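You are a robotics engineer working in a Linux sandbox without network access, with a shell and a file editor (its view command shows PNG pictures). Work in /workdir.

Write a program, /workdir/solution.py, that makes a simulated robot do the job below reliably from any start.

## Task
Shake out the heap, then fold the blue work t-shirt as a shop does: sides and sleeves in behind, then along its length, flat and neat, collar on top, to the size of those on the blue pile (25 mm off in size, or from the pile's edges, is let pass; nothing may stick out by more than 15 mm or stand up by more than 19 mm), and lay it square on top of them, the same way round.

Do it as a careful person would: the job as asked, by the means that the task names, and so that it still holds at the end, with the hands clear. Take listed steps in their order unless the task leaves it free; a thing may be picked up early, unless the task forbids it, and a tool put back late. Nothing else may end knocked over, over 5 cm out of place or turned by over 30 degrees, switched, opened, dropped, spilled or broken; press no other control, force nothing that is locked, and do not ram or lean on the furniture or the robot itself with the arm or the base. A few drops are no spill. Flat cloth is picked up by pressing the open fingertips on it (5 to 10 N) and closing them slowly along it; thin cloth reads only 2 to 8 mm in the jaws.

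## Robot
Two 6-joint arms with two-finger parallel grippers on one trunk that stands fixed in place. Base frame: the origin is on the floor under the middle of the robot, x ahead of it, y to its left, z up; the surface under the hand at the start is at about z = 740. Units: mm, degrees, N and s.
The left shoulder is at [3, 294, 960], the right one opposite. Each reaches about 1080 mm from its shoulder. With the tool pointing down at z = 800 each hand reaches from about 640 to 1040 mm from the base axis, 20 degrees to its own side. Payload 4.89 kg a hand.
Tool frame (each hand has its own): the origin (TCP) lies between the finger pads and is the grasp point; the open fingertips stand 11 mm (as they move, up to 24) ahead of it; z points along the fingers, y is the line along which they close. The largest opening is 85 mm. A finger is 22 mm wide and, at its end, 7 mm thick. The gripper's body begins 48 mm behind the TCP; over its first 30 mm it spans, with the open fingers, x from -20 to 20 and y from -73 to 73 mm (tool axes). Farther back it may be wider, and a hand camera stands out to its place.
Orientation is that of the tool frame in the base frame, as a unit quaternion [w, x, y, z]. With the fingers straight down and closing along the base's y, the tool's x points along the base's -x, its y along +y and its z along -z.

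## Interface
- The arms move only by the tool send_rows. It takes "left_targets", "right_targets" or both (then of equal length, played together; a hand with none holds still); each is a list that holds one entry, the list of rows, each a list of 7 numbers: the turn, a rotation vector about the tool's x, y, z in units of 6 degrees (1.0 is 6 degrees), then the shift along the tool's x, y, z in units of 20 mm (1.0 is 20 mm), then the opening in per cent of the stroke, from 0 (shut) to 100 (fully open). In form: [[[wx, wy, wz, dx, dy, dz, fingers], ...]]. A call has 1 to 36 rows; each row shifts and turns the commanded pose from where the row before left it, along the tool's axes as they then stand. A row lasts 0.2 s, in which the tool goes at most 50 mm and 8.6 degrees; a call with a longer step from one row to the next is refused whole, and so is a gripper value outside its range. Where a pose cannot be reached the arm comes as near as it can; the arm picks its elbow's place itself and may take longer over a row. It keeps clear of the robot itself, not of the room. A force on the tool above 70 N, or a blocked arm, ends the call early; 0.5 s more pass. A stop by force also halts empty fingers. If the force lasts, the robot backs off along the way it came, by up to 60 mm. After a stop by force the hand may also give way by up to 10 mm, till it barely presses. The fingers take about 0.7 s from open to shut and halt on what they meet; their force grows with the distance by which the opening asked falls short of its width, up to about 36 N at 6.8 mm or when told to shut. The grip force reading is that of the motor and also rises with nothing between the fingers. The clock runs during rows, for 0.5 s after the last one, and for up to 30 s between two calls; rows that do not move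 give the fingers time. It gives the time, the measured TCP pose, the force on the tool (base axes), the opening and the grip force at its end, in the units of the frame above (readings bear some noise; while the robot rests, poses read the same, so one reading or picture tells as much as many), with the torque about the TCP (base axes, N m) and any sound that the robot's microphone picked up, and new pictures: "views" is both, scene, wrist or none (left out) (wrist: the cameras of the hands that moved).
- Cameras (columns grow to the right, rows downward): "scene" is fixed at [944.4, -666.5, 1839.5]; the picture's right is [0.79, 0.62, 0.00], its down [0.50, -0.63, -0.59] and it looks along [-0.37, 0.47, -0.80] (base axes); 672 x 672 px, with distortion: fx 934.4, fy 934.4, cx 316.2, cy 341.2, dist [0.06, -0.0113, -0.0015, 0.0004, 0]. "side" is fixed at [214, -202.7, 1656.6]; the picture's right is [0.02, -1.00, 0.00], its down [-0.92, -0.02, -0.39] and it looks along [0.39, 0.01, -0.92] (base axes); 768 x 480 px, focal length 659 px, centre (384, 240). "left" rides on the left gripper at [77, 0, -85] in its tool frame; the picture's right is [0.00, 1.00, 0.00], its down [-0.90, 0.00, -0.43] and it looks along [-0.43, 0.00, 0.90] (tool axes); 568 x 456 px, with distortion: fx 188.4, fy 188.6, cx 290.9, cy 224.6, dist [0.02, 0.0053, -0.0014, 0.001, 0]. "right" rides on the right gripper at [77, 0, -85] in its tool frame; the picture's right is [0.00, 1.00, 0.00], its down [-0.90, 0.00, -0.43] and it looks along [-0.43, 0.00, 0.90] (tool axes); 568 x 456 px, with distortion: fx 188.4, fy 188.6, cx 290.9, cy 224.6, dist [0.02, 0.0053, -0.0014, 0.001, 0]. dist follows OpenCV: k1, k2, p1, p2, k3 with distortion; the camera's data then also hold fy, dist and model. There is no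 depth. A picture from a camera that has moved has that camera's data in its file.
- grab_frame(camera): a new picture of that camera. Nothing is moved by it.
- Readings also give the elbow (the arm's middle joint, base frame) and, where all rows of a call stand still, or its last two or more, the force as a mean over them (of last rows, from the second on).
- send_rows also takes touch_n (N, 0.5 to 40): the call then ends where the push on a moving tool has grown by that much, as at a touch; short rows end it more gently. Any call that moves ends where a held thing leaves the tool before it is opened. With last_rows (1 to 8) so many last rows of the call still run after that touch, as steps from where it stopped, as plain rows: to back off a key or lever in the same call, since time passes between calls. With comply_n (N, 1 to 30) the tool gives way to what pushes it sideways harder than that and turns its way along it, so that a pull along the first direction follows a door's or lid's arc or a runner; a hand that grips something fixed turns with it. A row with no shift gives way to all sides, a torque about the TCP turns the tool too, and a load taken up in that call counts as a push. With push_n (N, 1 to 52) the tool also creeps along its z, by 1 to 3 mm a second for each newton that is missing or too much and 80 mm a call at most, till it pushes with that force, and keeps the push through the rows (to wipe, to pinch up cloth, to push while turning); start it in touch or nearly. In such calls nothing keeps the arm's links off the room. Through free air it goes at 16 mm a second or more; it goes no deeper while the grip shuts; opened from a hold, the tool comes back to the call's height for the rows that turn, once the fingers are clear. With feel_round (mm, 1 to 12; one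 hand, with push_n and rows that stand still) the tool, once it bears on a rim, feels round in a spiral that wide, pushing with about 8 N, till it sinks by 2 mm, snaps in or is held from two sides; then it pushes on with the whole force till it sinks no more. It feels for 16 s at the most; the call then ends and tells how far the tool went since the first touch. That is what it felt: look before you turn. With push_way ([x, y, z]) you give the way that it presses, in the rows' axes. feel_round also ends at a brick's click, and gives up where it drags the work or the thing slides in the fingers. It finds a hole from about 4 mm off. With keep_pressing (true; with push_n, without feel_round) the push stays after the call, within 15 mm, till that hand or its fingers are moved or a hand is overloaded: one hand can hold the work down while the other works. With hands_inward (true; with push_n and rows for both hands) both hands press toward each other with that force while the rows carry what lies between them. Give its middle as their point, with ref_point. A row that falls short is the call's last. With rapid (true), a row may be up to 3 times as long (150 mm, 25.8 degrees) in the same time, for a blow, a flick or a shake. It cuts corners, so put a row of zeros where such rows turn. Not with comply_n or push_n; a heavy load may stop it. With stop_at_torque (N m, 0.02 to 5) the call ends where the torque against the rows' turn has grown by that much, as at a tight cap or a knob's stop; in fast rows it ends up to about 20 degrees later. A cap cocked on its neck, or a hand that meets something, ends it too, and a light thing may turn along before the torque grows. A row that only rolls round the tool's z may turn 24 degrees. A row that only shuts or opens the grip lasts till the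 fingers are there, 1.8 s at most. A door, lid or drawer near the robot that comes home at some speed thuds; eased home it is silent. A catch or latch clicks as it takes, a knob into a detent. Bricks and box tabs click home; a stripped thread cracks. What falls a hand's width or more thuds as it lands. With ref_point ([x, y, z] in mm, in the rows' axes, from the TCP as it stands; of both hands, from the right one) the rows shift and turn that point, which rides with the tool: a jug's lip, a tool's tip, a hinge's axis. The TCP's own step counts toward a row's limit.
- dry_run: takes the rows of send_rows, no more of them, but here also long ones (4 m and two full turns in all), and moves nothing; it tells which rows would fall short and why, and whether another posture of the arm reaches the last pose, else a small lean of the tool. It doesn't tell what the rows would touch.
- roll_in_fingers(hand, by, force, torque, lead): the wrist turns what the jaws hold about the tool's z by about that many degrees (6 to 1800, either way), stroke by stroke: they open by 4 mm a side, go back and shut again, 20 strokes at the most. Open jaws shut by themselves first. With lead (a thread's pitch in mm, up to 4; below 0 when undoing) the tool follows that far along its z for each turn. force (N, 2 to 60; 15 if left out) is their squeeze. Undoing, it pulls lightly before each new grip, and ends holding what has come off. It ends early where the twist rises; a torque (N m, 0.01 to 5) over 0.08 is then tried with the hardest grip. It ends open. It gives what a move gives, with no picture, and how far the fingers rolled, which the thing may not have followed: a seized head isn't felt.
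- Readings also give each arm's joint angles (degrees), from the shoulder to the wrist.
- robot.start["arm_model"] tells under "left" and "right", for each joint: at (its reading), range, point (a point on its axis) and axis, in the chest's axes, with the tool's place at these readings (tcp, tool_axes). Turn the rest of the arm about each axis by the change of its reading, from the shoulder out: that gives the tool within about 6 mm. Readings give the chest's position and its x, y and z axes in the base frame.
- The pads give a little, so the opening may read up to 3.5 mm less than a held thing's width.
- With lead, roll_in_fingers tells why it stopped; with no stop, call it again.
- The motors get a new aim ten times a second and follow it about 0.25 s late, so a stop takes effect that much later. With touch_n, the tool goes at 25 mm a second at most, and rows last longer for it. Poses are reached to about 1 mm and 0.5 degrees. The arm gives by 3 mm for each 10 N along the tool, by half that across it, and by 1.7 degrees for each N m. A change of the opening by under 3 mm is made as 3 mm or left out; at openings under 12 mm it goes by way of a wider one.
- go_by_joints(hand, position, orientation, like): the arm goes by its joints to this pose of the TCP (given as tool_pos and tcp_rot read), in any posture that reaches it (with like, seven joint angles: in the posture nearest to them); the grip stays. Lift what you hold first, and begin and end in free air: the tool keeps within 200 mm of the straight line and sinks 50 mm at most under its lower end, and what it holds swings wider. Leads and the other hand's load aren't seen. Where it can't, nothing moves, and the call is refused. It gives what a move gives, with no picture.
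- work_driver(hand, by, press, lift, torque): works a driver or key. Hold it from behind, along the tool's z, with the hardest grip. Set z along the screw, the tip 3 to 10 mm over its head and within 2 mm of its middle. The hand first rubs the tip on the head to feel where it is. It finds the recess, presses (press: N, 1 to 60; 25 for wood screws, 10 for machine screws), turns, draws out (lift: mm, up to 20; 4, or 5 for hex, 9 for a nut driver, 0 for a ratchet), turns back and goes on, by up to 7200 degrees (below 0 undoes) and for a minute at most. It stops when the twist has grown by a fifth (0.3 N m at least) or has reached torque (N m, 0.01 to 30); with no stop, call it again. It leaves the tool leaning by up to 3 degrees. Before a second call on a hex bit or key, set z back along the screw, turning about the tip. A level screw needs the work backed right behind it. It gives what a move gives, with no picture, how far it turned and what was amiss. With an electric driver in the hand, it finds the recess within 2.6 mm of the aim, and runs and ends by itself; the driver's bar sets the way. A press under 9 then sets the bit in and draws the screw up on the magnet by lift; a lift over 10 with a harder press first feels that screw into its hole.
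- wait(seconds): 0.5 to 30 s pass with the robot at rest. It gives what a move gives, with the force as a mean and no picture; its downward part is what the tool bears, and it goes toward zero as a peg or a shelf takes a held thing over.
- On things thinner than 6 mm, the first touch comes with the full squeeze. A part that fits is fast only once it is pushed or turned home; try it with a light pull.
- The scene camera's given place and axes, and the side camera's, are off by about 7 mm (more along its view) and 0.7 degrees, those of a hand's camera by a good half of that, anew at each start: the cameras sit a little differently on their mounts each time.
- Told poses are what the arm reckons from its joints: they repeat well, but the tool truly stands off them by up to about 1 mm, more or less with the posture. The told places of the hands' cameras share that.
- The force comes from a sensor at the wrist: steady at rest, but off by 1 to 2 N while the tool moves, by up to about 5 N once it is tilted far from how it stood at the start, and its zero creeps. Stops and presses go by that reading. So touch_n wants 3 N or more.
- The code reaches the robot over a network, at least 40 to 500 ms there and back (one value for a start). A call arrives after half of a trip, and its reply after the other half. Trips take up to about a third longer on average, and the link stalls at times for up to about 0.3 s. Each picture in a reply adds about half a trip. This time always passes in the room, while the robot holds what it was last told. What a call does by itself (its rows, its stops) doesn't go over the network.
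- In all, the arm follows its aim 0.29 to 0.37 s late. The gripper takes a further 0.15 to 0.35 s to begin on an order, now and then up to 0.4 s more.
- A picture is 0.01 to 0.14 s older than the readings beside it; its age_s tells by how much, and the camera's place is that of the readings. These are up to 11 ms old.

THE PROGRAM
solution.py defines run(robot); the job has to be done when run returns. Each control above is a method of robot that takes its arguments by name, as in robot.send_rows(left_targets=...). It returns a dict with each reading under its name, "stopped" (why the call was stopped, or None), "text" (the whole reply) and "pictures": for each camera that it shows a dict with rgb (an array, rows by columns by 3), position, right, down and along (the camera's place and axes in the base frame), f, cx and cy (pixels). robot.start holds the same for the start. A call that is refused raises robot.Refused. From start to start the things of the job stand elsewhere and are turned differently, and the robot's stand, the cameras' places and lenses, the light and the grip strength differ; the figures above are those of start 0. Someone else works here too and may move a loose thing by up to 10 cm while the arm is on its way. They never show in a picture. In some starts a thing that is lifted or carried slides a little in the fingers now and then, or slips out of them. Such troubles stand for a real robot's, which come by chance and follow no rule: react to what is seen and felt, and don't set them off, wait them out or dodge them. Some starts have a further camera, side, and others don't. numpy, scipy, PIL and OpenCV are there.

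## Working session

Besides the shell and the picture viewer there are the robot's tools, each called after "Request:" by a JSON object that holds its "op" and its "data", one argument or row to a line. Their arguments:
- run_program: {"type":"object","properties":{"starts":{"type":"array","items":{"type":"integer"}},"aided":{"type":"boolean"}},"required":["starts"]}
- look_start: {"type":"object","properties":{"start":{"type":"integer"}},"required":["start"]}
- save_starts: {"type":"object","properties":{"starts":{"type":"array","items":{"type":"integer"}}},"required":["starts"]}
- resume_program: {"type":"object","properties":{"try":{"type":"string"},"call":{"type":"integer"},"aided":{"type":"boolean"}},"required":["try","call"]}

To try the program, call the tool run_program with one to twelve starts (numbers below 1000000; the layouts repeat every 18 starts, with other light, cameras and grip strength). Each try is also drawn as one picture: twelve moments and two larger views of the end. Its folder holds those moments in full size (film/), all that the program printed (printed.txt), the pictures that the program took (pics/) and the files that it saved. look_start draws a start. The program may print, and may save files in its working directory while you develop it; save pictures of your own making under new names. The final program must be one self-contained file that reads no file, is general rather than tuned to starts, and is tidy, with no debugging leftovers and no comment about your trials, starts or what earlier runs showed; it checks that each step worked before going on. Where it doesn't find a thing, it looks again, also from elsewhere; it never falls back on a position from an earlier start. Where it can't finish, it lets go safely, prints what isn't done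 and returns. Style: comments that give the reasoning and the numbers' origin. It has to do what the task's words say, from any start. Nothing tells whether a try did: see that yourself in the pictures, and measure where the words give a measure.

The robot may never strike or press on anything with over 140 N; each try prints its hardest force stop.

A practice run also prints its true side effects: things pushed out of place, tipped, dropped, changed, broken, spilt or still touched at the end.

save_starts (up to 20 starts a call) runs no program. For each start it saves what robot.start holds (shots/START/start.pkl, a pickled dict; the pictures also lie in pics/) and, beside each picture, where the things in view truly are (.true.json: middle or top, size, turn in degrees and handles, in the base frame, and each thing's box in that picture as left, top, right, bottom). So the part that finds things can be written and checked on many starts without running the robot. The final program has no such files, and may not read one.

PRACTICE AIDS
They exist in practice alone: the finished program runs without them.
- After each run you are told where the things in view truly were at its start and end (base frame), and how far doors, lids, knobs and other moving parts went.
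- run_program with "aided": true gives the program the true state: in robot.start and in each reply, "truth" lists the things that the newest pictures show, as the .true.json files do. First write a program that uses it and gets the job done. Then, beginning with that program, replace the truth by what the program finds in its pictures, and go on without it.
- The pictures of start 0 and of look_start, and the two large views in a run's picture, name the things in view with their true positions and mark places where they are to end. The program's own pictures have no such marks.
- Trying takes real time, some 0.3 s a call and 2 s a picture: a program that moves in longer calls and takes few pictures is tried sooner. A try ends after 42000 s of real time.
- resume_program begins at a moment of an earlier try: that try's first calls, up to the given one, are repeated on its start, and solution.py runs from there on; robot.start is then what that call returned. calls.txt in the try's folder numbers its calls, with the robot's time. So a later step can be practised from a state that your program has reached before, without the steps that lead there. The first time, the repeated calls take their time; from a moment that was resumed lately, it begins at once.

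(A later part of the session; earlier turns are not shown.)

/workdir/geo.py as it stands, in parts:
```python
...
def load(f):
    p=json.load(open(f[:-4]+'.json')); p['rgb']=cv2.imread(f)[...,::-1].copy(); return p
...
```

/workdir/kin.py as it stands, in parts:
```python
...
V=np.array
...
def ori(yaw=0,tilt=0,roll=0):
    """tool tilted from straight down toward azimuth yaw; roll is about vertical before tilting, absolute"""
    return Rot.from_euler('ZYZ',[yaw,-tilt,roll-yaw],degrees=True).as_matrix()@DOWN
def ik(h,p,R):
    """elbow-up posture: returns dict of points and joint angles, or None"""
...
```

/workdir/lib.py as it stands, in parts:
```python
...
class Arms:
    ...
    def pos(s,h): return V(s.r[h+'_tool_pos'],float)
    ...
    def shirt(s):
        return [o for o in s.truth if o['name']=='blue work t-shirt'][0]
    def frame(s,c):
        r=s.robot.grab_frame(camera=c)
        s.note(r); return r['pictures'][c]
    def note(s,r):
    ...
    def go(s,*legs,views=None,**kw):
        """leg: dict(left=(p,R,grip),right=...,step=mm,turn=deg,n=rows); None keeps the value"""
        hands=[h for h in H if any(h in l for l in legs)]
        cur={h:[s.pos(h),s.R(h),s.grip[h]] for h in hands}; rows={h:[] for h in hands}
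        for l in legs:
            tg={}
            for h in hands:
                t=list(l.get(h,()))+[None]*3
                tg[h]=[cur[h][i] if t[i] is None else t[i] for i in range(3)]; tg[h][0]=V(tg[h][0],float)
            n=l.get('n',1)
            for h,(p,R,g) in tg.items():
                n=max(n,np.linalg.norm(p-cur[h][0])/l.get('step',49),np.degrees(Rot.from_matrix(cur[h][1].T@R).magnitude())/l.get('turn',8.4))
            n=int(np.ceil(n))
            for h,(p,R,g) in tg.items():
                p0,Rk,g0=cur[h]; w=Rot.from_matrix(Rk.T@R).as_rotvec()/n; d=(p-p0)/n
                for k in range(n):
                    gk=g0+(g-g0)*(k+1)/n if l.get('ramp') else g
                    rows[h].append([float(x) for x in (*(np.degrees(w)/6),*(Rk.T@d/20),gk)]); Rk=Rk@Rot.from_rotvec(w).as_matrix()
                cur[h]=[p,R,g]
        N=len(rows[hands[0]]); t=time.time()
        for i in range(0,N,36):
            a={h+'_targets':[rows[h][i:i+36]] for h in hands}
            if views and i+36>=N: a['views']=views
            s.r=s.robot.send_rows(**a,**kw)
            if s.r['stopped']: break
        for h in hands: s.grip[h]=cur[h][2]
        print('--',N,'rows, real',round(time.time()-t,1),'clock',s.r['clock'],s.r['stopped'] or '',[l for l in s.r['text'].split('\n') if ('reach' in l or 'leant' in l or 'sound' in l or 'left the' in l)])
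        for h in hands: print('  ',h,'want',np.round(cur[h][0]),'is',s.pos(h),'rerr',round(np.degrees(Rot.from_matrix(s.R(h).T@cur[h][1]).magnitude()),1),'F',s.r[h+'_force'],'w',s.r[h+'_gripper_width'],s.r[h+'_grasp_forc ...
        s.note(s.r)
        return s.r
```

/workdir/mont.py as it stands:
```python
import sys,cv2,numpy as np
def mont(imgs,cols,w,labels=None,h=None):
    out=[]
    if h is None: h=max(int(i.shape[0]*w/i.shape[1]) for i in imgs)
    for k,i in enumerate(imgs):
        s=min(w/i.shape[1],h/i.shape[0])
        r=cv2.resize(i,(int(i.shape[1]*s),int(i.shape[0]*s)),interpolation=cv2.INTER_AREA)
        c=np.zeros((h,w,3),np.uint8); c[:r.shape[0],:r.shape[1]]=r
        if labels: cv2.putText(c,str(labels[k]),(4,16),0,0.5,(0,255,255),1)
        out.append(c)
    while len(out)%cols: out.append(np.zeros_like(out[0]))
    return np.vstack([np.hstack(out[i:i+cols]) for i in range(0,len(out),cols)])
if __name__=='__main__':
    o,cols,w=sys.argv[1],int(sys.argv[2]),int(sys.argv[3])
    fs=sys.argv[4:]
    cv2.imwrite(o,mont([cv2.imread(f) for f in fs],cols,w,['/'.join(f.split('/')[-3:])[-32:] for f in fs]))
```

View /workdir/v/a.png

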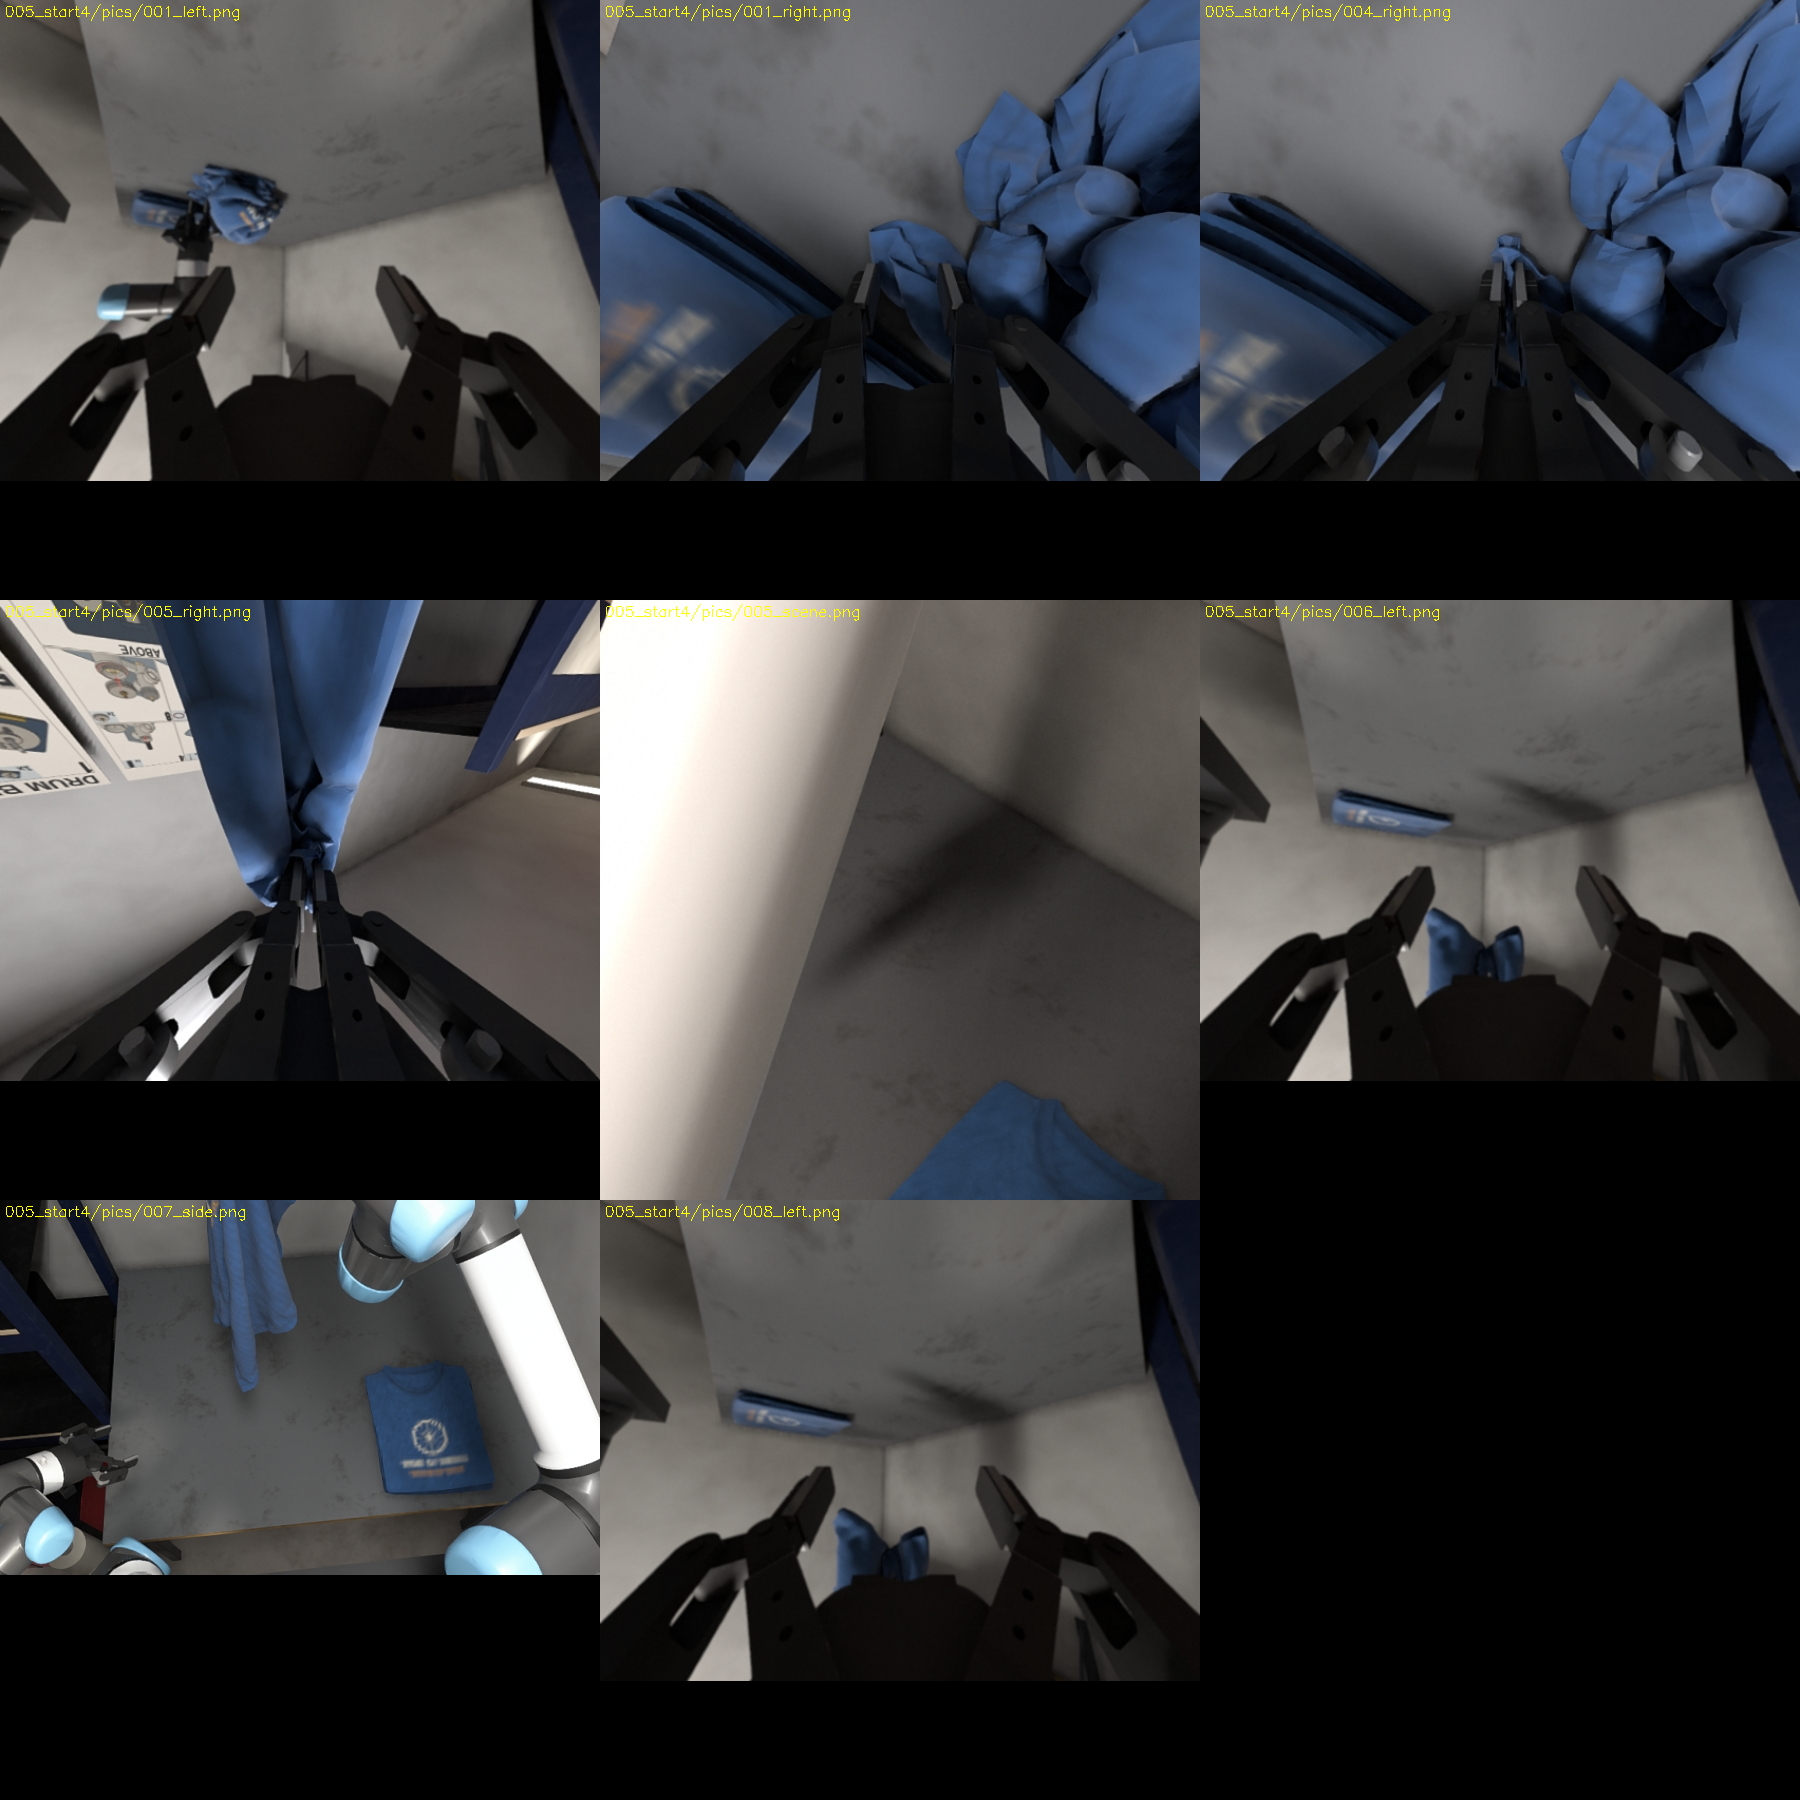

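Request:
{"op": "run_program", "data": {
  "starts": [4,3],
  "aided": true
}}

```text
start 4: the program ran to its end; ended at 37 s after 11 calls; force stops 2, the hardest at 172 N; side effects: work tee is still touched; picture: runs/006_start4/film.png
truly, at the start (base frame, mm): blue work t-shirt middle [540.0, -84.0, 780.0], its own corners (two of the hem, then the upper outer ends) [[421.0, -80.0, 742.0], [550.0, -64.0, 741.0], [442.0, -194.0, 741.0], [463.0, -18.0, 741.0]], the middle of its top edge [674.0, -103.0, 745.0], 13% lying open; folded blue work t-shirt middle [496.0, -375.0, 769.0], turned -90.0 degrees; folded blue work t-shirt middle [502.0, -384.0, 749.0], turned -93.0 degrees
truly, at the end (base frame, mm): blue work t-shirt middle [624.0, 123.0, 864.0], its own corners (two of the hem, then the upper outer ends) [[598.0, 428.0, 804.0], [570.0, 186.0, 762.0], [642.0, -214.0, 1009.0], [526.0, 287.0, 741.0]], the middle of its top edge [636.0, -32.0, 745.0], 21% lying open; folded blue work t-shirt middle [496.0, -375.0, 769.0], turned -90.0 degrees; folded blue work t-shirt middle [502.0, -384.0, 749.0], turned -93.0 degrees
2
   truth [[549.0, 154.0, 740.0], [623.0, 67.0, 744.0], [582.0, -149.0, 1040.0], [683.0, 210.0, 741.0]] neck [594.0, -56.0, 742.0] open 0.19 top 1061.0
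-- 13 rows, real 40.9 clock 28.6  []
   left want [ 602.  407. 1300.] is [ 603.8  411.4 1281.2] rerr 1.6 F [0.7, -6.5, 0.5] w 1.9 13.0
   right want [ 602. -223. 1300.] is [ 602.4 -220.6 1299.8] rerr 0.4 F [0.5, 6.9, -2.0] w 4.3 35.3
   truth [[567.0, 402.0, 1049.0], [565.0, 190.0, 995.0], [612.0, -218.0, 1277.0], [661.0, 276.0, 871.0]] neck [660.0, -68.0, 970.0] open 0.16 top 1298.0
-- 6 rows, real 15.6 clock 30.3 stopped in row 4 (right hand): the force on the tool changed by as much as was asked; the commanded pose now lies on the row's line, as far along as the tool got []
   left want [ 602.  442. 1300.] is [ 603.9  419.  1287.8] rerr 0.4 F [0.8, -8.0, 1.2] w 1.9 13.4
   right want [ 602. -258. 1300.] is [ 602.3 -228.  1300.7] rerr 0.3 F [0.4, 8.8, -1.5] w 4.3 34.7
   truth [[584.0, 413.0, 1048.0], [564.0, 193.0, 1009.0], [611.0, -226.0, 1278.0], [655.0, 276.0, 883.0]] neck [652.0, -66.0, 975.0] open 0.16 top 1299.0
   truth [[584.0, 411.0, 1048.0], [565.0, 193.0, 1008.0], [611.0, -226.0, 1278.0], [658.0, 277.0, 884.0]] neck [653.0, -65.0, 976.0] open 0.16 top 1299.0
-- 16 rows, real 28.1 clock 33.7 stopped in row 10 (left hand): the force on the tool passed its limit at 172 N (the readings are from after the stop); the commanded pose is now the measured one []
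   left want [892. 414. 800.] is [ 612.   419.6 1045.9] rerr 13.9 F [-1.2, -6.8, 2.1] w 1.9 13.1
   right want [ 892. -223.  800.] is [ 618.5 -220.8 1045.2] rerr 15.4 F [-2.5, 8.6, 1.3] w 4.3 34.9
   truth [[584.0, 425.0, 805.0], [566.0, 191.0, 767.0], [627.0, -220.0, 1022.0], [525.0, 287.0, 741.0]] neck [621.0, -37.0, 754.0] open 0.2 top 1043.0
   truth [[599.0, 427.0, 804.0], [563.0, 187.0, 765.0], [627.0, -219.0, 1020.0], [526.0, 287.0, 741.0]] neck [622.0, -38.0, 749.0] open 0.2 top 1040.0
-- 21 rows, real 12.2 clock 36.1 stopped in row 3 (left hand): the force on the tool passed its limit at 86 N (the readings are from after the stop); the commanded pose is now the measured one []
   left want [ 622.  347. 1240.] is [ 616.9  417.6 1044.7] rerr 21.0 F [-0.7, -6.6, 2.8] w 1.9 13.0
   right want [ 622. -203. 1240.] is [ 632.3 -216.  1033.8] rerr 22.4 F [-2.7, 8.2, 0.9] w 4.3 34.4
   truth [[601.0, 429.0, 804.0], [574.0, 191.0, 763.0], [640.0, -215.0, 1011.0], [526.0, 287.0, 741.0]] neck [637.0, -32.0, 746.0] open 0.21 top 1032.0
end 19:23:59

start 3: the program ran to its end; ended at 30 s after 11 calls; force stops 2, the hardest at 190 N; side effects: work tee is still touched; picture: runs/006_start3/film.png
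truly, at the start (base frame, mm): blue work t-shirt middle [557.0, 41.0, 780.0], its own corners (two of the hem, then the upper outer ends) [[440.0, 61.0, 742.0], [570.0, 59.0, 742.0], [445.0, -54.0, 741.0], [490.0, 117.0, 741.0]], the middle of its top edge [687.0, 3.0, 745.0], 13% lying open; folded blue work t-shirt middle [555.0, -354.0, 769.0], turned -89.0 degrees; folded blue work t-shirt middle [561.0, -361.0, 749.0], turned -92.0 degrees
truly, at the end (base frame, mm): blue work t-shirt middle [674.0, 127.0, 862.0], its own corners (two of the hem, then the upper outer ends) [[668.0, 496.0, 1000.0], [620.0, 201.0, 757.0], [684.0, -199.0, 1000.0], [669.0, 250.0, 741.0]], the middle of its top edge [617.0, -83.0, 742.0], 24% lying open; folded blue work t-shirt middle [555.0, -354.0, 769.0], turned -89.0 degrees; folded blue work t-shirt middle [561.0, -361.0, 749.0], turned -92.0 degrees
.0, 742.0] open 0.21 top 1059.0
-- 5 rows, real 39.5 clock 19.8  []
   left want [513. 293. 764.] is [513.6 291.7 766.8] rerr 0.2 F [2.3, -1.6, 7.0] w 3.5 36.4
   truth [[515.0, 295.0, 740.0], [659.0, 148.0, 742.0], [625.0, -95.0, 1037.0], [707.0, 313.0, 741.0]] neck [639.0, 6.0, 742.0] open 0.2 top 1059.0
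-- 13 rows, real 37.7 clock 23.1  []
   left want [ 645.  460. 1300.] is [ 647.8  461.5 1293.1] rerr 0.4 F [-0.7, 0.8, -2.1] w 3.5 37.0
   right want [ 645. -170. 1300.] is [ 646.2 -169.8 1299.4] rerr 0.6 F [0.5, 0.8, -1.5] w 4.5 36.8
   truth [[652.0, 466.0, 1255.0], [659.0, 212.0, 937.0], [656.0, -168.0, 1275.0], [706.0, 256.0, 781.0]] neck [661.0, -80.0, 943.0] open 0.14 top 1296.0
-- 6 rows, real 21.8 clock 25.1  []
   left want [ 645.  495. 1300.] is [ 645.1  494.7 1300.2] rerr 0.4 F [-0.3, 0.2, -2.6] w 3.5 36.5
   right want [ 645. -205. 1300.] is [ 645.2 -205.3 1299.6] rerr 0.1 F [0.1, 1.6, -1.1] w 4.5 36.7
   truth [[649.0, 498.0, 1263.0], [653.0, 206.0, 973.0], [655.0, -203.0, 1275.0], [696.0, 260.0, 805.0]] neck [659.0, -83.0, 953.0] open 0.12 top 1297.0
   truth [[649.0, 498.0, 1263.0], [653.0, 206.0, 974.0], [655.0, -203.0, 1275.0], [696.0, 260.0, 805.0]] neck [660.0, -83.0, 953.0] open 0.12 top 1297.0
-- 16 rows, real 28.5 clock 27.8 stopped in row 10 (left hand): the force on the tool passed its limit at 190 N (the readings are from after the stop); the commanded pose is now the measured one []
   left want [935. 490. 800.] is [ 662.   491.4 1040.1] rerr 14.3 F [-0.8, 1.4, -0.2] w 3.5 36.7
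   right want [ 935. -200.  800.] is [ 664.  -197.3 1039.8] rerr 14.6 F [-1.6, 1.6, -0.6] w 4.5 36.6
   truth [[665.0, 496.0, 1002.0], [617.0, 200.0, 758.0], [672.0, -197.0, 1014.0], [669.0, 250.0, 742.0]] neck [604.0, -85.0, 742.0] open 0.22 top 1035.0
   truth [[664.0, 496.0, 1001.0], [617.0, 200.0, 758.0], [673.0, -198.0, 1012.0], [669.0, 250.0, 742.0]] neck [606.0, -85.0, 742.0] open 0.24 top 1033.0
-- 21 rows, real 11.9 clock 29.5 stopped in row 2 (left hand): the force on the tool passed its limit at 81 N (the readings are from after the stop); the commanded pose is now the measured one []
   left want [ 665.  400. 1240.] is [ 664.9  492.1 1037.2] rerr 21.1 F [-18.5, 5.6, 3.9] w 3.5 36.3
   right want [ 665. -150. 1240.] is [ 676.2 -198.2 1026.9] rerr 20.6 F [0.6, 2.1, -2.6] w 4.5 36.7
   truth [[668.0, 497.0, 1000.0], [620.0, 201.0, 756.0], [684.0, -197.0, 1001.0], [669.0, 250.0, 741.0]] neck [617.0, -83.0, 742.0] open 0.24 top 1032.0
end 19:22:40
```

```bash
cd /workdir; cat /tmp/load.txt; cut -c1-220 runs/006_start4/printed.txt | head -32; cut -c1-220 runs/006_start3/printed.txt | head -24; ls runs/006_start3/pics/*.png;  python3 mont.py v/a.png 4 480 runs/006_start3/pics/00[3-9]*.png runs/006_start3/pics/01*.png
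```

```text
0.01 0.01 0.00 1/137 1589
0.00 0.00 0.00 2/137 1591
0.00 0.00 0.00 1/136 1593
0.05 0.01 0.00 1/135 1595
0.02 0.01 0.00 1/135 1597
0.09 0.02 0.01 1/135 1600
start 19:17:33
-- 14 rows, real 9.5 clock 3.7  []
   left want [ 522.  347. 1140.] is [ 521.6  347.1 1140.4] rerr 0.2 F [0.3, 0.0, -0.1] w 85.2 0.0
   right want [ 454. -181.  762.] is [ 454.4 -179.4  765. ] rerr 0.5 F [0.1, 1.0, 9.6] w 38.9 1.7
   truth [[421.0, -80.0, 742.0], [550.0, -64.0, 742.0], [442.0, -192.0, 742.0], [463.0, -18.0, 741.0]] neck [674.0, -103.0, 745.0] open 0.13 top 876.0
-- 5 rows, real 34.5 clock 7.0  []
   right want [ 454. -181.  764.] is [ 455.2 -180.1  766.6] rerr 0.6 F [3.4, 1.8, 14.7] w 4.3 34.7
   truth [[421.0, -80.0, 742.0], [550.0, -65.0, 741.0], [455.0, -181.0, 743.0], [463.0, -18.0, 741.0]] neck [673.0, -105.0, 746.0] open 0.13 top 873.0
-- 33 rows, real 84.0 clock 14.4  []
   left want [ 572.  217. 1040.] is [ 571.9  217.1 1039.2] rerr 0.3 F [0.2, 0.2, 0.5] w 37.9 0.1
   right want [ 572. -153. 1070.] is [ 575.3 -155.  1062.4] rerr 1.1 F [0.4, 0.5, -0.6] w 4.1 35.0
   truth [[546.0, 165.0, 741.0], [622.0, 65.0, 744.0], [583.0, -150.0, 1040.0], [683.0, 210.0, 741.0]] neck [600.0, -59.0, 742.0] open 0.19 top 1061.0
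-- 8 rows, real 34.0 clock 17.2  []
   left want [548. 147. 762.] is [548.2 147.5 770.4] rerr 0.7 F [-2.3, 0.7, 21.5] w 39.1 4.4
   truth [[546.0, 165.0, 740.0], [622.0, 66.0, 744.0], [583.0, -149.0, 1040.0], [683.0, 210.0, 741.0]] neck [599.0, -58.0, 742.0] open 0.2 top 1061.0
-- 5 rows, real 111.1 clock 25.0  []
   left want [548. 147. 764.] is [550.2 148.6 770.8] rerr 0.4 F [-0.4, 6.8, 34.5] w 1.9 13.2
   truth [[549.0, 154.0, 740.0], [623.0, 67.0, 744.0], [582.0, -149.0, 1040.0], [683.0, 210.0, 741.0]] neck [594.0, -56.0, 742.0] open 0.19 top 1061.0
-- 13 rows, real 40.9 clock 28.6  []
   left want [ 602.  407. 1300.] is [ 603.8  411.4 1281.2] rerr 1.6 F [0.7, -6.5, 0.5] w 1.9 13.0
   right want [ 602. -223. 1300.] is [ 602.4 -220.6 1299.8] rerr 0.4 F [0.5, 6.9, -2.0] w 4.3 35.3
   truth [[567.0, 402.0, 1049.0], [565.0, 190.0, 995.0], [612.0, -218.0, 1277.0], [661.0, 276.0, 871.0]] neck [660.0, -68.0, 970.0] open 0.16 top 1298.0
-- 6 rows, real 15.6 clock 30.3 stopped in row 4 (right hand): the force on the tool changed by as much as was asked; the commanded pose now lies on the row's line, as far along as the tool got []
   left want [ 602.  442. 1300.] is [ 603.9  419.  1287.8] rerr 0.4 F [0.8, -8.0, 1.2] w 1.9 13.4
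   right want [ 602. -258. 1300.] is [ 602.3 -228.  1300.7] rerr 0.3 F [0.4, 8.8, -1.5] w 4.3 34.7
   truth [[584.0, 413.0, 1048.0], [564.0, 193.0, 1009.0], [611.0, -226.0, 1278.0], [655.0, 276.0, 883.0]] neck [652.0, -66.0, 975.0] open 0.16 top 1299.0
   truth [[584.0, 411.0, 1048.0], [565.0, 193.0, 1008.0], [611.0, -226.0, 1278.0], [658.0, 277.0, 884.0]] neck [653.0, -65.0, 976.0] open 0.16 top 1299.0
-- 16 rows, real 28.1 clock 33.7 stopped in row 10 (left hand): the force on the tool passed its limit at 172 N (the readings are from after the stop); the commanded pose is now the measured one []
   left want [892. 414. 800.] is [ 612.   419.6 1045.9] rerr 13.9 F [-1.2, -6.8, 2.1] w 1.9 13.1
   right want [ 892. -223.  800.] is [ 618.5 -220.8 1045.2] rerr 15.4 F [-2.5, 8.6, 1.3] w 4.3 34.9
   truth [[584.0, 425.0, 805.0], [566.0, 191.0, 767.0], [627.0, -220.0, 1022.0], [525.0, 287.0, 741.0]] neck [621.0, -37.0, 754.0] open 0.2 top 1043.0
   truth [[599.0, 427.0, 804.0], [563.0, 187.0, 765.0], [627.0, -219.0, 1020.0], [526.0, 287.0, 741.0]] neck [622.0, -38.0, 749.0] open 0.2 top 1040.0
start 19:17:34
-- 16 rows, real 9.3 clock 3.9  []
   left want [ 565.  400. 1140.] is [ 565.2  399.7 1140.1] rerr 0.1 F [0.8, -0.3, -0.2] w 85.1 0.1
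   right want [459. -42. 762.] is [459.9 -40.8 765.6] rerr 0.5 F [0.1, 1.1, 8.8] w 38.7 1.0
   truth [[440.0, 61.0, 742.0], [570.0, 59.0, 742.0], [445.0, -53.0, 741.0], [490.0, 117.0, 741.0]] neck [687.0, 3.0, 745.0] open 0.13 top 876.0
-- 5 rows, real 31.5 clock 6.8  []
   right want [459. -42. 764.] is [460.2 -41.9 766.9] rerr 0.5 F [1.9, 2.8, 16.3] w 4.8 36.9
   truth [[440.0, 61.0, 742.0], [570.0, 58.0, 741.0], [459.0, -43.0, 741.0], [490.0, 117.0, 741.0]] neck [686.0, 2.0, 746.0] open 0.13 top 873.0
-- 34 rows, real 88.0 clock 14.2  []
   left want [ 615.  270. 1040.] is [ 614.7  269.6 1040.2] rerr 0.2 F [-0.5, -0.1, 0.0] w 38.1 0.1
   right want [ 615. -100. 1070.] is [ 616.4  -99.6 1062.2] rerr 0.7 F [-0.3, 0.7, -0.8] w 4.5 37.1
   truth [[508.0, 310.0, 742.0], [659.0, 148.0, 742.0], [625.0, -95.0, 1037.0], [707.0, 313.0, 741.0]] neck [639.0, 7.0, 742.0] open 0.2 top 1059.0
-- 8 rows, real 27.7 clock 16.5  []
   left want [513. 293. 762.] is [512.7 292.3 765.1] rerr 0.4 F [-1.5, 0.3, 8.1] w 38.4 0.8
   truth [[509.0, 309.0, 741.0], [659.0, 148.0, 742.0], [625.0, -95.0, 1037.0], [707.0, 313.0, 741.0]] neck [639.0, 6.0, 742.0] open 0.21 top 1059.0
-- 5 rows, real 39.5 clock 19.8  []
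   left want [513. 293. 764.] is [513.6 291.7 766.8] rerr 0.2 F [2.3, -1.6, 7.0] w 3.5 36.4
   truth [[515.0, 295.0, 740.0], [659.0, 148.0, 742.0], [625.0, -95.0, 1037.0], [707.0, 313.0, 741.0]] neck [639.0, 6.0, 742.0] open 0.2 top 1059.0
-- 13 rows, real 37.7 clock 23.1  []
   left want [ 645.  460. 1300.] is [ 647.8  461.5 1293.1] rerr 0.4 F [-0.7, 0.8, -2.1] w 3.5 37.0
   right want [ 645. -170. 1300.] is [ 646.2 -169.8 1299.4] rerr 0.6 F [0.5, 0.8, -1.5] w 4.5 36.8
   truth [[652.0, 466.0, 1255.0], [659.0, 212.0, 937.0], [656.0, -168.0, 1275.0], [706.0, 256.0, 781.0]] neck [661.0, -80.0, 943.0] open 0.14 top 1296.0
-- 6 rows, real 21.8 clock 25.1  []
   left want [ 645.  495. 1300.] is [ 645.1  494.7 1300.2] rerr 0.4 F [-0.3, 0.2, -2.6] w 3.5 36.5
runs/006_start3/pics/000_left.png
runs/006_start3/pics/000_right.png
runs/006_start3/pics/000_scene.png
runs/006_start3/pics/000_side.png
runs/006_start3/pics/004_left.png
runs/006_start3/pics/004_right.png
runs/006_start3/pics/006_left.png
runs/006_start3/pics/007_left.png
runs/006_start3/pics/010_left.png
runs/006_start3/pics/010_right.png
runs/006_start3/pics/010_scene.png
runs/006_start3/pics/011_side.png
runs/006_start3/pics/012_left.png
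runs/006_start3/pics/012_right.png
runs/006_start3/pics/012_scene.png
runs/006_start3/pics/013_side.png
runs/006_start3/pics/014_left.png
runs/006_start3/pics/014_right.png
```

View /workdir/v/a.png

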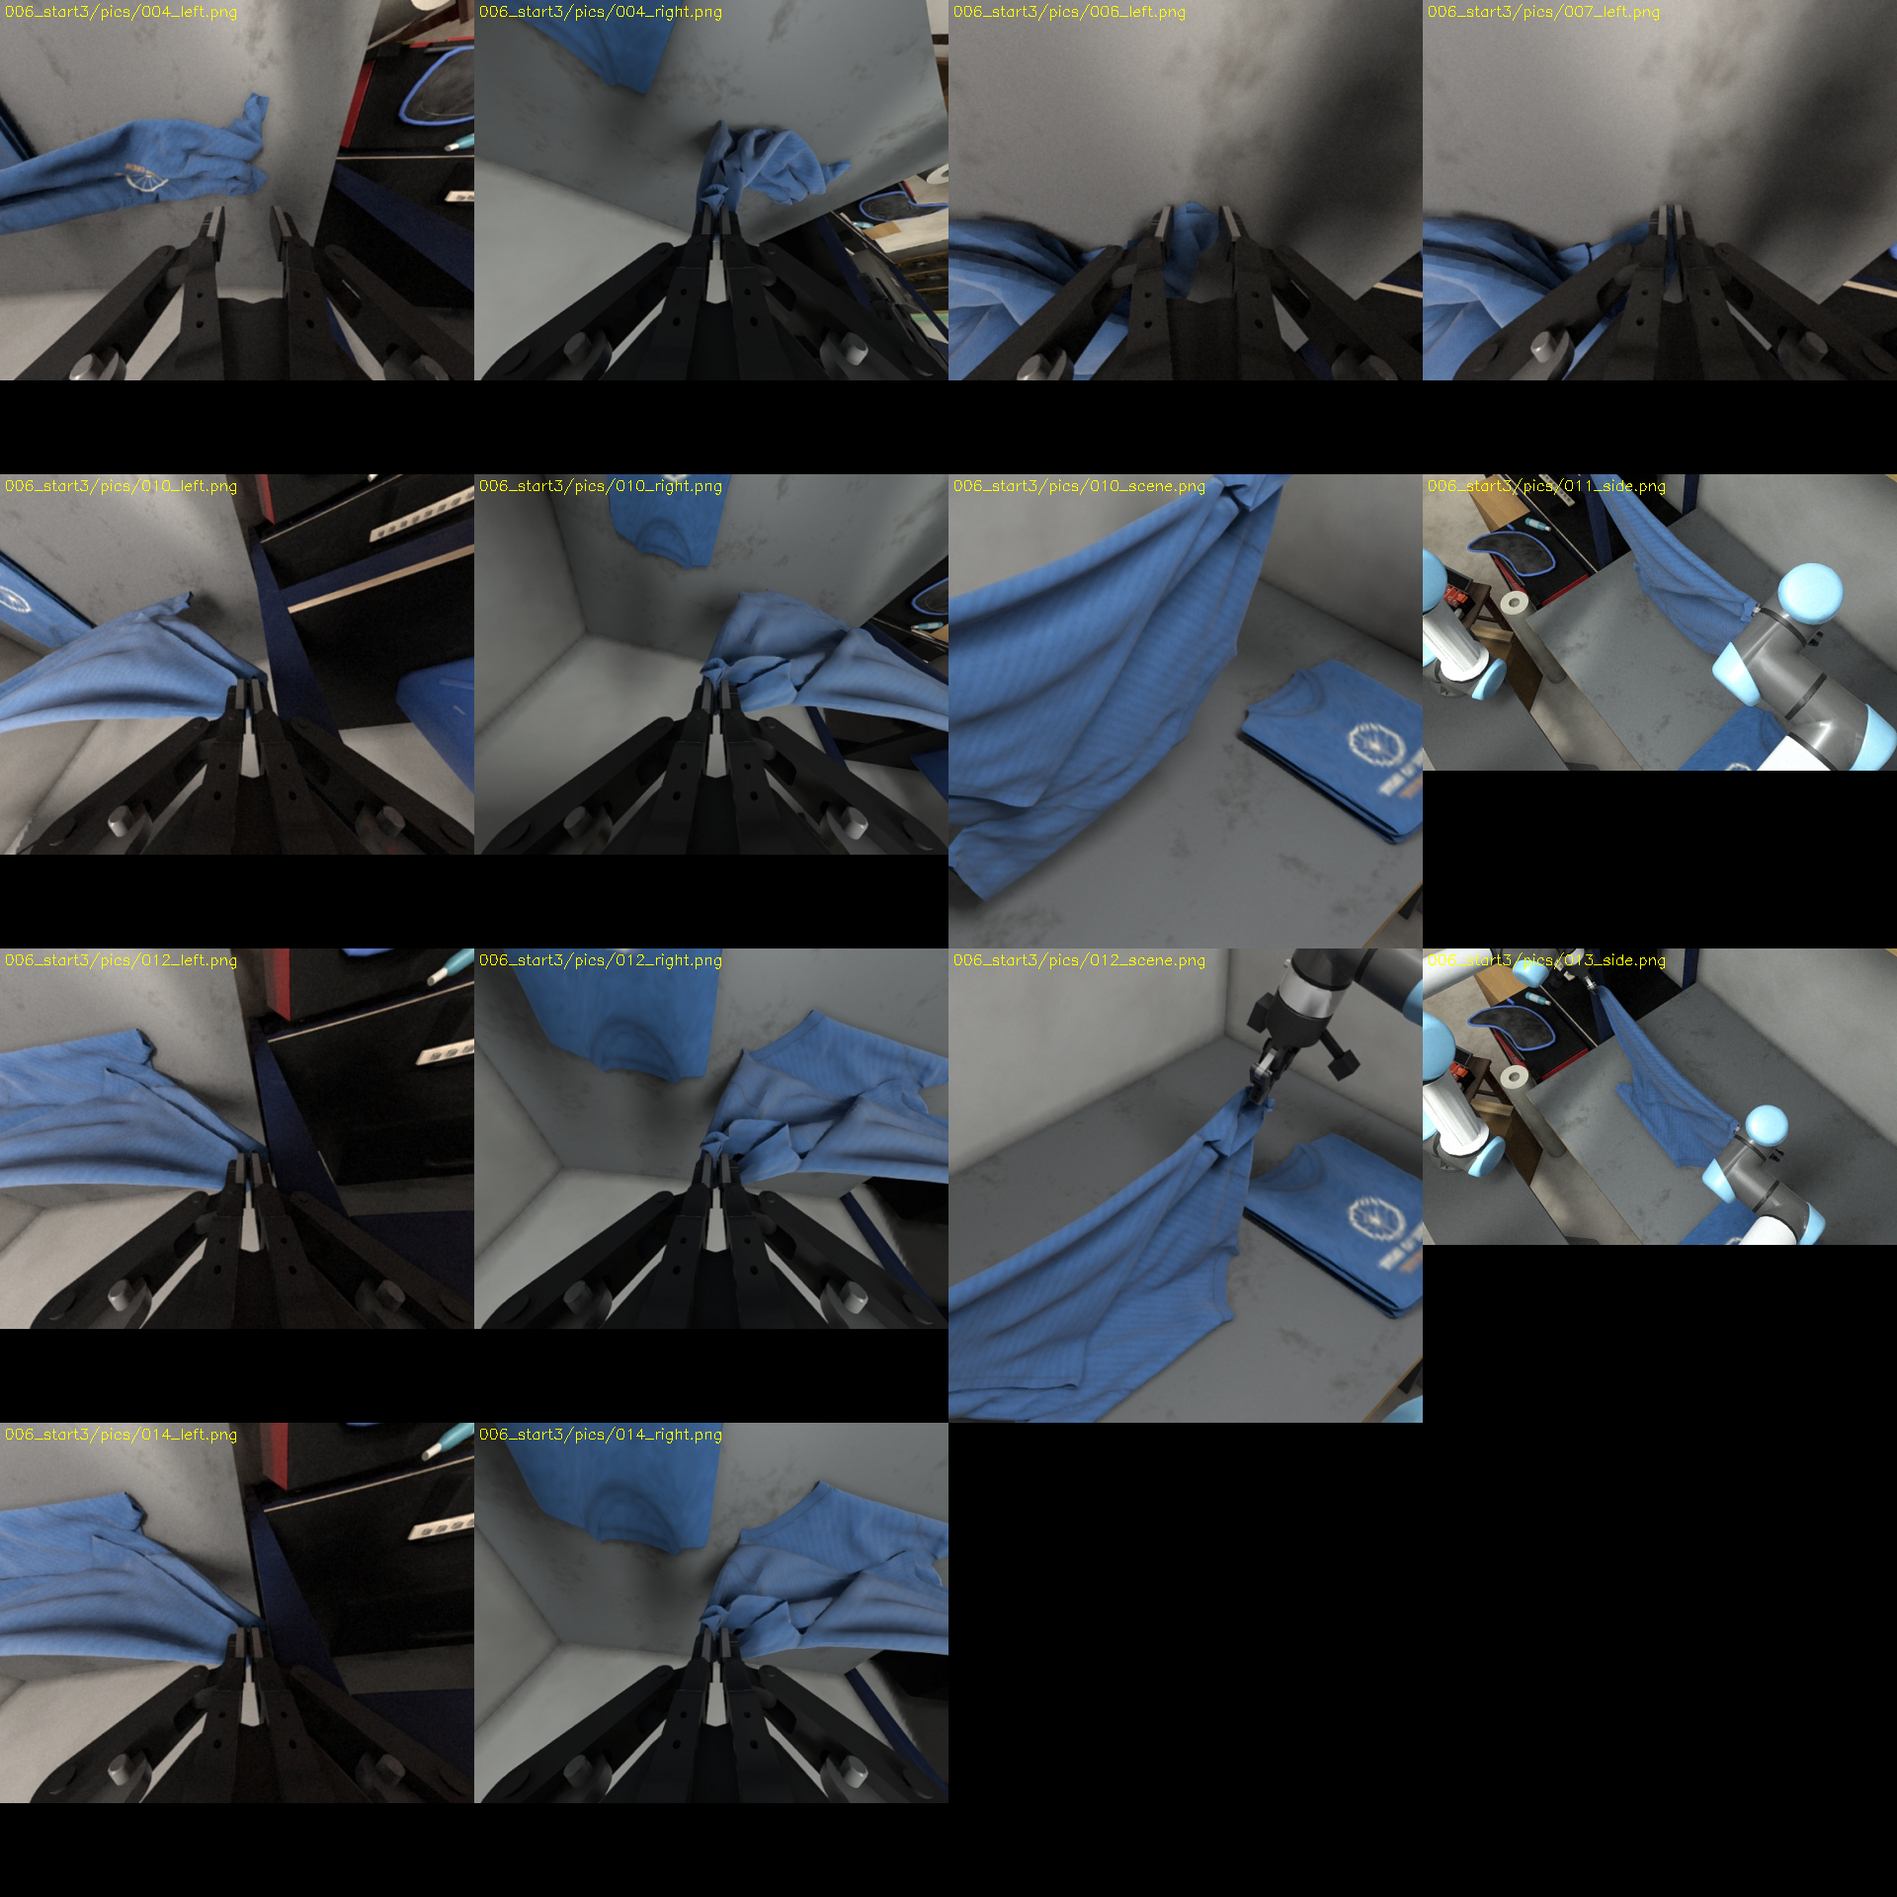

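```bash
cd /workdir; cat >> kin.py <<'E'

def spheres(h,p,R):
    k=ik(h,p,R)
    if k is None: return None,None
    z=R[:,2]; inw=k['inw']; S=[]
    def seg(a,b,r,n): 
        for t in np.linspace(0,1,n): S.append([*(a+(b-a)*t),r])
    seg(k['base']+138*inw,k['el']+131*inw,62,5)
    seg(k['el']-5*inw,k['el']+131*inw,62,2)
    seg(k['el'],k['w1'],46,7)
    seg(k['w1']-18*inw,k['w2'],50,3)
    seg(k['w2']-15*k['ax'],k['w3'],48,3)
    seg(k['w3']-15*z,p-100*z,48,4)
    seg(p-60*z-45*R[:,1],p-60*z+45*R[:,1],28,3)
    S.append([*(p+R@[77,0,-90]),26]); S.append([*(p+8*z),16])
    return V(S),k
def boxd(P,lo,hi):
    d=np.maximum(np.maximum(V(lo)-P,P-V(hi)),0); return np.linalg.norm(d,axis=1)
def clearance(h,p,R,X0,YL):
    S,k=spheres(h,p,R)
    if S is None: return {'ik':-100},None
    P=S[:,:3]-[X0,YL,0]; r=S[:,3]
    out={'back':(820-P[:,0]-r).min(),'right':(P[:,1]+1142-r).min(),
     'rack':(boxd(P,[360,8,0],[900,900,1780])-r).min(),
     'shelf':(boxd(P,[588,-1050,1455],[900,-95,2200])-r).min(),
     'bracket':min((boxd(P,[680,y-15,1320],[900,y+15,1460])-r).min() for y in (-226,-920)),
     'table':(P[:-1,2]-740-r[:-1]).min(),'reach':812-k['L'],'fold':(160-k['q'][2])*3,'q5':(min(k['q'][4],170-k['q'][4])-12)*3,'q6':(172-abs(k['q'][5]))*3}
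    return out,S
def between(Sa,Sb):
    return (np.linalg.norm(Sa[:,None,:3]-Sb[None,:,:3],axis=2)-Sa[:,None,3]-Sb[None,:,3]).min()
TABLES={0:(272,343),1:(378,543),2:(180,552),3:(315,500),4:(272,447),5:(275,352),6:(375,543),7:(270,352),8:(325,545),11:(232,405)}
E
python3 - <<'E'
import re
s=open('/workdir/lib.py').read()
s=s.replace("""                    rows[h].append(""","""                    track[h].append((p0+d*(k+1),Rk@Rot.from_rotvec(w).as_matrix()))
                    rows[h].append(""")
s=s.replace("rows={h:[] for h in hands}","rows={h:[] for h in hands}; track={h:[] for h in hands}")
s=s.replace("""        N=len(rows[hands[0]]); t=time.time()
""","""        N=len(rows[hands[0]]); t=time.time()
        worst={}
        for i in range(N):
            SS=[]
            for h in H:
                c,S=clearance(h,*(track[h][i] if h in hands else (s.pos(h),s.R(h))),s.X0,s.YL); SS.append(S)
                for k,v in c.items():
                    if v<worst.get((h,k),(1e9,))[0]: worst[h,k]=(round(float(v)),i)
            v=between(*SS)
            if v<worst.get('arms',(1e9,))[0]: worst['arms']=(round(float(v)),i)
        low={k:v for k,v in worst.items() if v[0]<(25 if k[1]!='table' else 5)}
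        if low: print('   CLEAR',low)
        if getattr(s.robot,'fake',0)==0 and any(v[0]<0 and k[1] in('back','right','rack','shelf','bracket') for k,v in low.items()): raise RuntimeError('would hit')
        if getattr(s.robot,'fake',0):
            for h in hands:
                s.r[h+'_tool_pos']=cur[h][0]; q=Rot.from_matrix(cur[h][1]).as_quat(); s.r[h+'_tcp_rot']=q[[3,0,1,2]]; s.grip[h]=cur[h][2]
            print('--',N,'rows'); return s.r
""")
s=s.replace("""        r=s.robot.grab_frame(camera=c)
""","""        if getattr(s.robot,'fake',0): return
        r=s.robot.grab_frame(camera=c)
""")
open('/workdir/lib.py','w').write(s)
E
cat > fake.py <<'E'
import sys,pickle,json,importlib
sys.path.insert(0,'/workdir')
class F: fake=1
for i in map(int,sys.argv[1:]):
    f=F(); f.start=pickle.load(open(f'/workdir/shots/{i}/start.pkl','rb')); f.start['truth']=json.load(open(f'/workdir/shots/{i}/pics/000_side.true.json'))['things']
    print('=====',i)
    import solution; solution.run(f)
E
cat > solution.py <<'E'
import sys; sys.path.insert(0,'/workdir')
from lib import *
def run(robot):
    A=Arms(robot); print('start',time.strftime('%T')); fake=getattr(robot,'fake',0)
    t=A.shirt(); c=V(t['centre']); tip=V(t['own_corners'][2])
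    A.X0,A.YL=X0,YL=TABLES[{540:4,557:3,492:2,704:1,522:0,612:7}[int(c[0])]]
    T=lambda x,y,z: V([X0+x,YL-y,740+z])
    d=unit((c-tip)[:2]); g=tip[:2]+d*18
    R=ori(0,0,az(d)-90)
    pinch(A,dict(left=(g,R)),press=-0.5,pre=[dict(right=(T(330,880,400),ori(0,0,0),45))])
    A.go(dict(left=([*g,900],R,0)),dict(left=(T(380,520,450),ori(-30,20,-30))),dict(left=(T(400,560,770),ori(-35,65,-35))),dict(left=(),n=2),
         dict(left=(T(360,480,690),ori(-35,50,-35))),dict(left=(T(150,60,330),ori(-35,10,-35)),right=(T(330,520,300),ori(0,0,0),45)),views='wrist')
    t=A.shirt(); tip=V(t['own_corners'][0]) if not fake else T(400,500,0); d=unit((A.pos('left')-tip)[:2]); g=tip[:2]+d*18
    R=ori(0,0,wrap(az(d)-90,180))
    pinch(A,dict(right=(g,R)),press=-0.5,views='wrist')
    A.go(dict(right=([*g,850],R,0)),dict(left=(T(300,110,560),ori(0,20,0)),right=(T(300,800,560),ori(0,20,0))))
    A.go(dict(left=(T(300,80,560),),right=(T(300,830,560),),n=6),touch_n=3,views='both'); A.frame('side')
    yl=YL-A.pos('left')[1]+5; yr=YL-A.pos('right')[1]-5
    w=yr-yl
    A.go(dict(left=(T(560,140,500),ori(20,25,0)),right=(T(560,140+w,500),)),dict(left=(T(300,20,300),ori(0,10,0)),right=(T(300,20+w,300),ori(0,10,0))),dict(left=(T(40,-30,70),ori(0,0,0)),right=(T(40,w-30,70),ori(0,0,0))),
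         dict(right=(None,None,60),n=3),dict(right=(T(330,520,450),ori(0,0,0),45)),views='both'); A.frame('side')
    t=A.shirt(); tip=V(t['own_corners'][3]) if not fake else T(500,450,0); d=unit((V(t['centre'])-tip)[:2]); g=tip[:2]+d*18
    R=ori(0,0,wrap(az(d)-90,180))
    pinch(A,dict(right=(g,R)),press=-0.5,views='wrist')
    A.go(dict(right=([*g,850],R,0)),dict(left=(T(300,110,640),ori(0,40,0)),right=(T(300,740,640),ori(0,40,0))))
    A.go(dict(left=(T(300,60,640),),right=(T(300,790,640),),n=6),touch_n=3,views='both'); A.frame('side')
    w=A.pos('left')[1]-A.pos('right')[1]-6
    A.go(dict(left=(T(560,110,560),ori(20,35,0)),right=(T(560,110+w,560),)),dict(left=(T(300,40,300),ori(0,10,0)),right=(T(300,40+w,300),ori(0,10,0))),dict(left=(T(90,10,70),ori(0,0,0)),right=(T(90,w+10,70),ori(0,0,0))),views='both'); A.frame('side')
    A.go(dict(left=(T(80,10,30),None,60),right=(None,None,60),n=3),dict(left=(T(250,150,500),ori(0,0,0)),right=(T(250,650,500),ori(0,0,0))),views='both'); A.frame('side')
    print('end',time.strftime('%T'))
E
python3 fake.py 4 3 0 1 2
```

```text
===== 4
start 19:39:04
-- 17 rows
-- 5 rows
-- 36 rows
-- 8 rows
-- 5 rows
-- 14 rows
-- 6 rows
   CLEAR {('left', 'rack'): (-25, 6), ('left', 'fold'): (3, 35), ('right', 'fold'): (19, 21)}
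-- 36 rows
   CLEAR {('left', 'fold'): (3, 11)}
-- 12 rows
   CLEAR {('left', 'fold'): (3, 4)}
-- 5 rows
   CLEAR {('left', 'fold'): (3, 1)}
-- 16 rows
-- 6 rows
   CLEAR {('left', 'rack'): (-24, 5), ('left', 'fold'): (21, 20)}
-- 21 rows
   CLEAR {('left', 'fold'): (10, 2)}
-- 14 rows
end 19:39:04
===== 3
start 19:39:04
-- 15 rows
-- 5 rows
-- 36 rows
-- 8 rows
-- 5 rows
-- 14 rows
-- 6 rows
   CLEAR {('left', 'rack'): (-12, 6)}
-- 36 rows
-- 14 rows
-- 5 rows
-- 16 rows
-- 6 rows
   CLEAR {('left', 'rack'): (-13, 5)}
-- 21 rows
-- 14 rows
end 19:39:04
===== 0
start 19:39:04
-- 14 rows
-- 5 rows
   CLEAR {('left', 'reach'): (-20, 17)}
-- 36 rows
-- 8 rows
-- 5 rows
-- 14 rows
-- 6 rows
   CLEAR {('left', 'rack'): (-44, 6), ('left', 'fold'): (2, 35), ('right', 'fold'): (2, 21)}
-- 36 rows
   CLEAR {('left', 'fold'): (2, 12)}
-- 13 rows
   CLEAR {('left', 'fold'): (2, 4)}
-- 5 rows
   CLEAR {('left', 'fold'): (2, 1)}
-- 16 rows
-- 6 rows
   CLEAR {('left', 'rack'): (-41, 5), ('right', 'fold'): (22, 20)}
-- 21 rows
   CLEAR {('left', 'fold'): (16, 2), ('right', 'fold'): (22, 2)}
-- 14 rows
end 19:39:04
===== 1
start 19:39:04
-- 18 rows
-- 5 rows
   CLEAR {('left', 'reach'): (16, 18)}
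-- 35 rows
-- 8 rows
-- 5 rows
-- 14 rows
-- 6 rows
   CLEAR {('left', 'rack'): (-10, 11), ('left', 'reach'): (-9, 5), ('right', 'reach'): (-28, 5)}
-- 36 rows
   CLEAR {('right', 'reach'): (-34, 9)}
-- 13 rows
   CLEAR {('right', 'reach'): (-28, 4)}
-- 5 rows
   CLEAR {('right', 'reach'): (-37, 1)}
-- 16 rows
-- 6 rows
   CLEAR {('left', 'rack'): (-4, 5), ('left', 'reach'): (0, 5), ('right', 'reach'): (19, 5)}
-- 21 rows
-- 14 rows
end 19:39:04
===== 2
start 19:39:04
-- 16 rows
-- 5 rows
-- 35 rows
-- 8 rows
-- 5 rows
-- 14 rows
-- 6 rows
   CLEAR {('left', 'rack'): (-10, 11), ('left', 'fold'): (-9, 35), ('right', 'fold'): (23, 21)}
-- 36 rows
   CLEAR {('left', 'fold'): (-9, 12)}
-- 13 rows
   CLEAR {('left', 'fold'): (-9, 4)}
-- 5 rows
   CLEAR {('left', 'fold'): (-9, 1)}
-- 16 rows
-- 6 rows
   CLEAR {('left', 'rack'): (-2, 11), ('left', 'fold'): (-3, 20)}
-- 21 rows
   CLEAR {('left', 'fold'): (-18, 2)}
-- 14 rows
end 19:39:04
```

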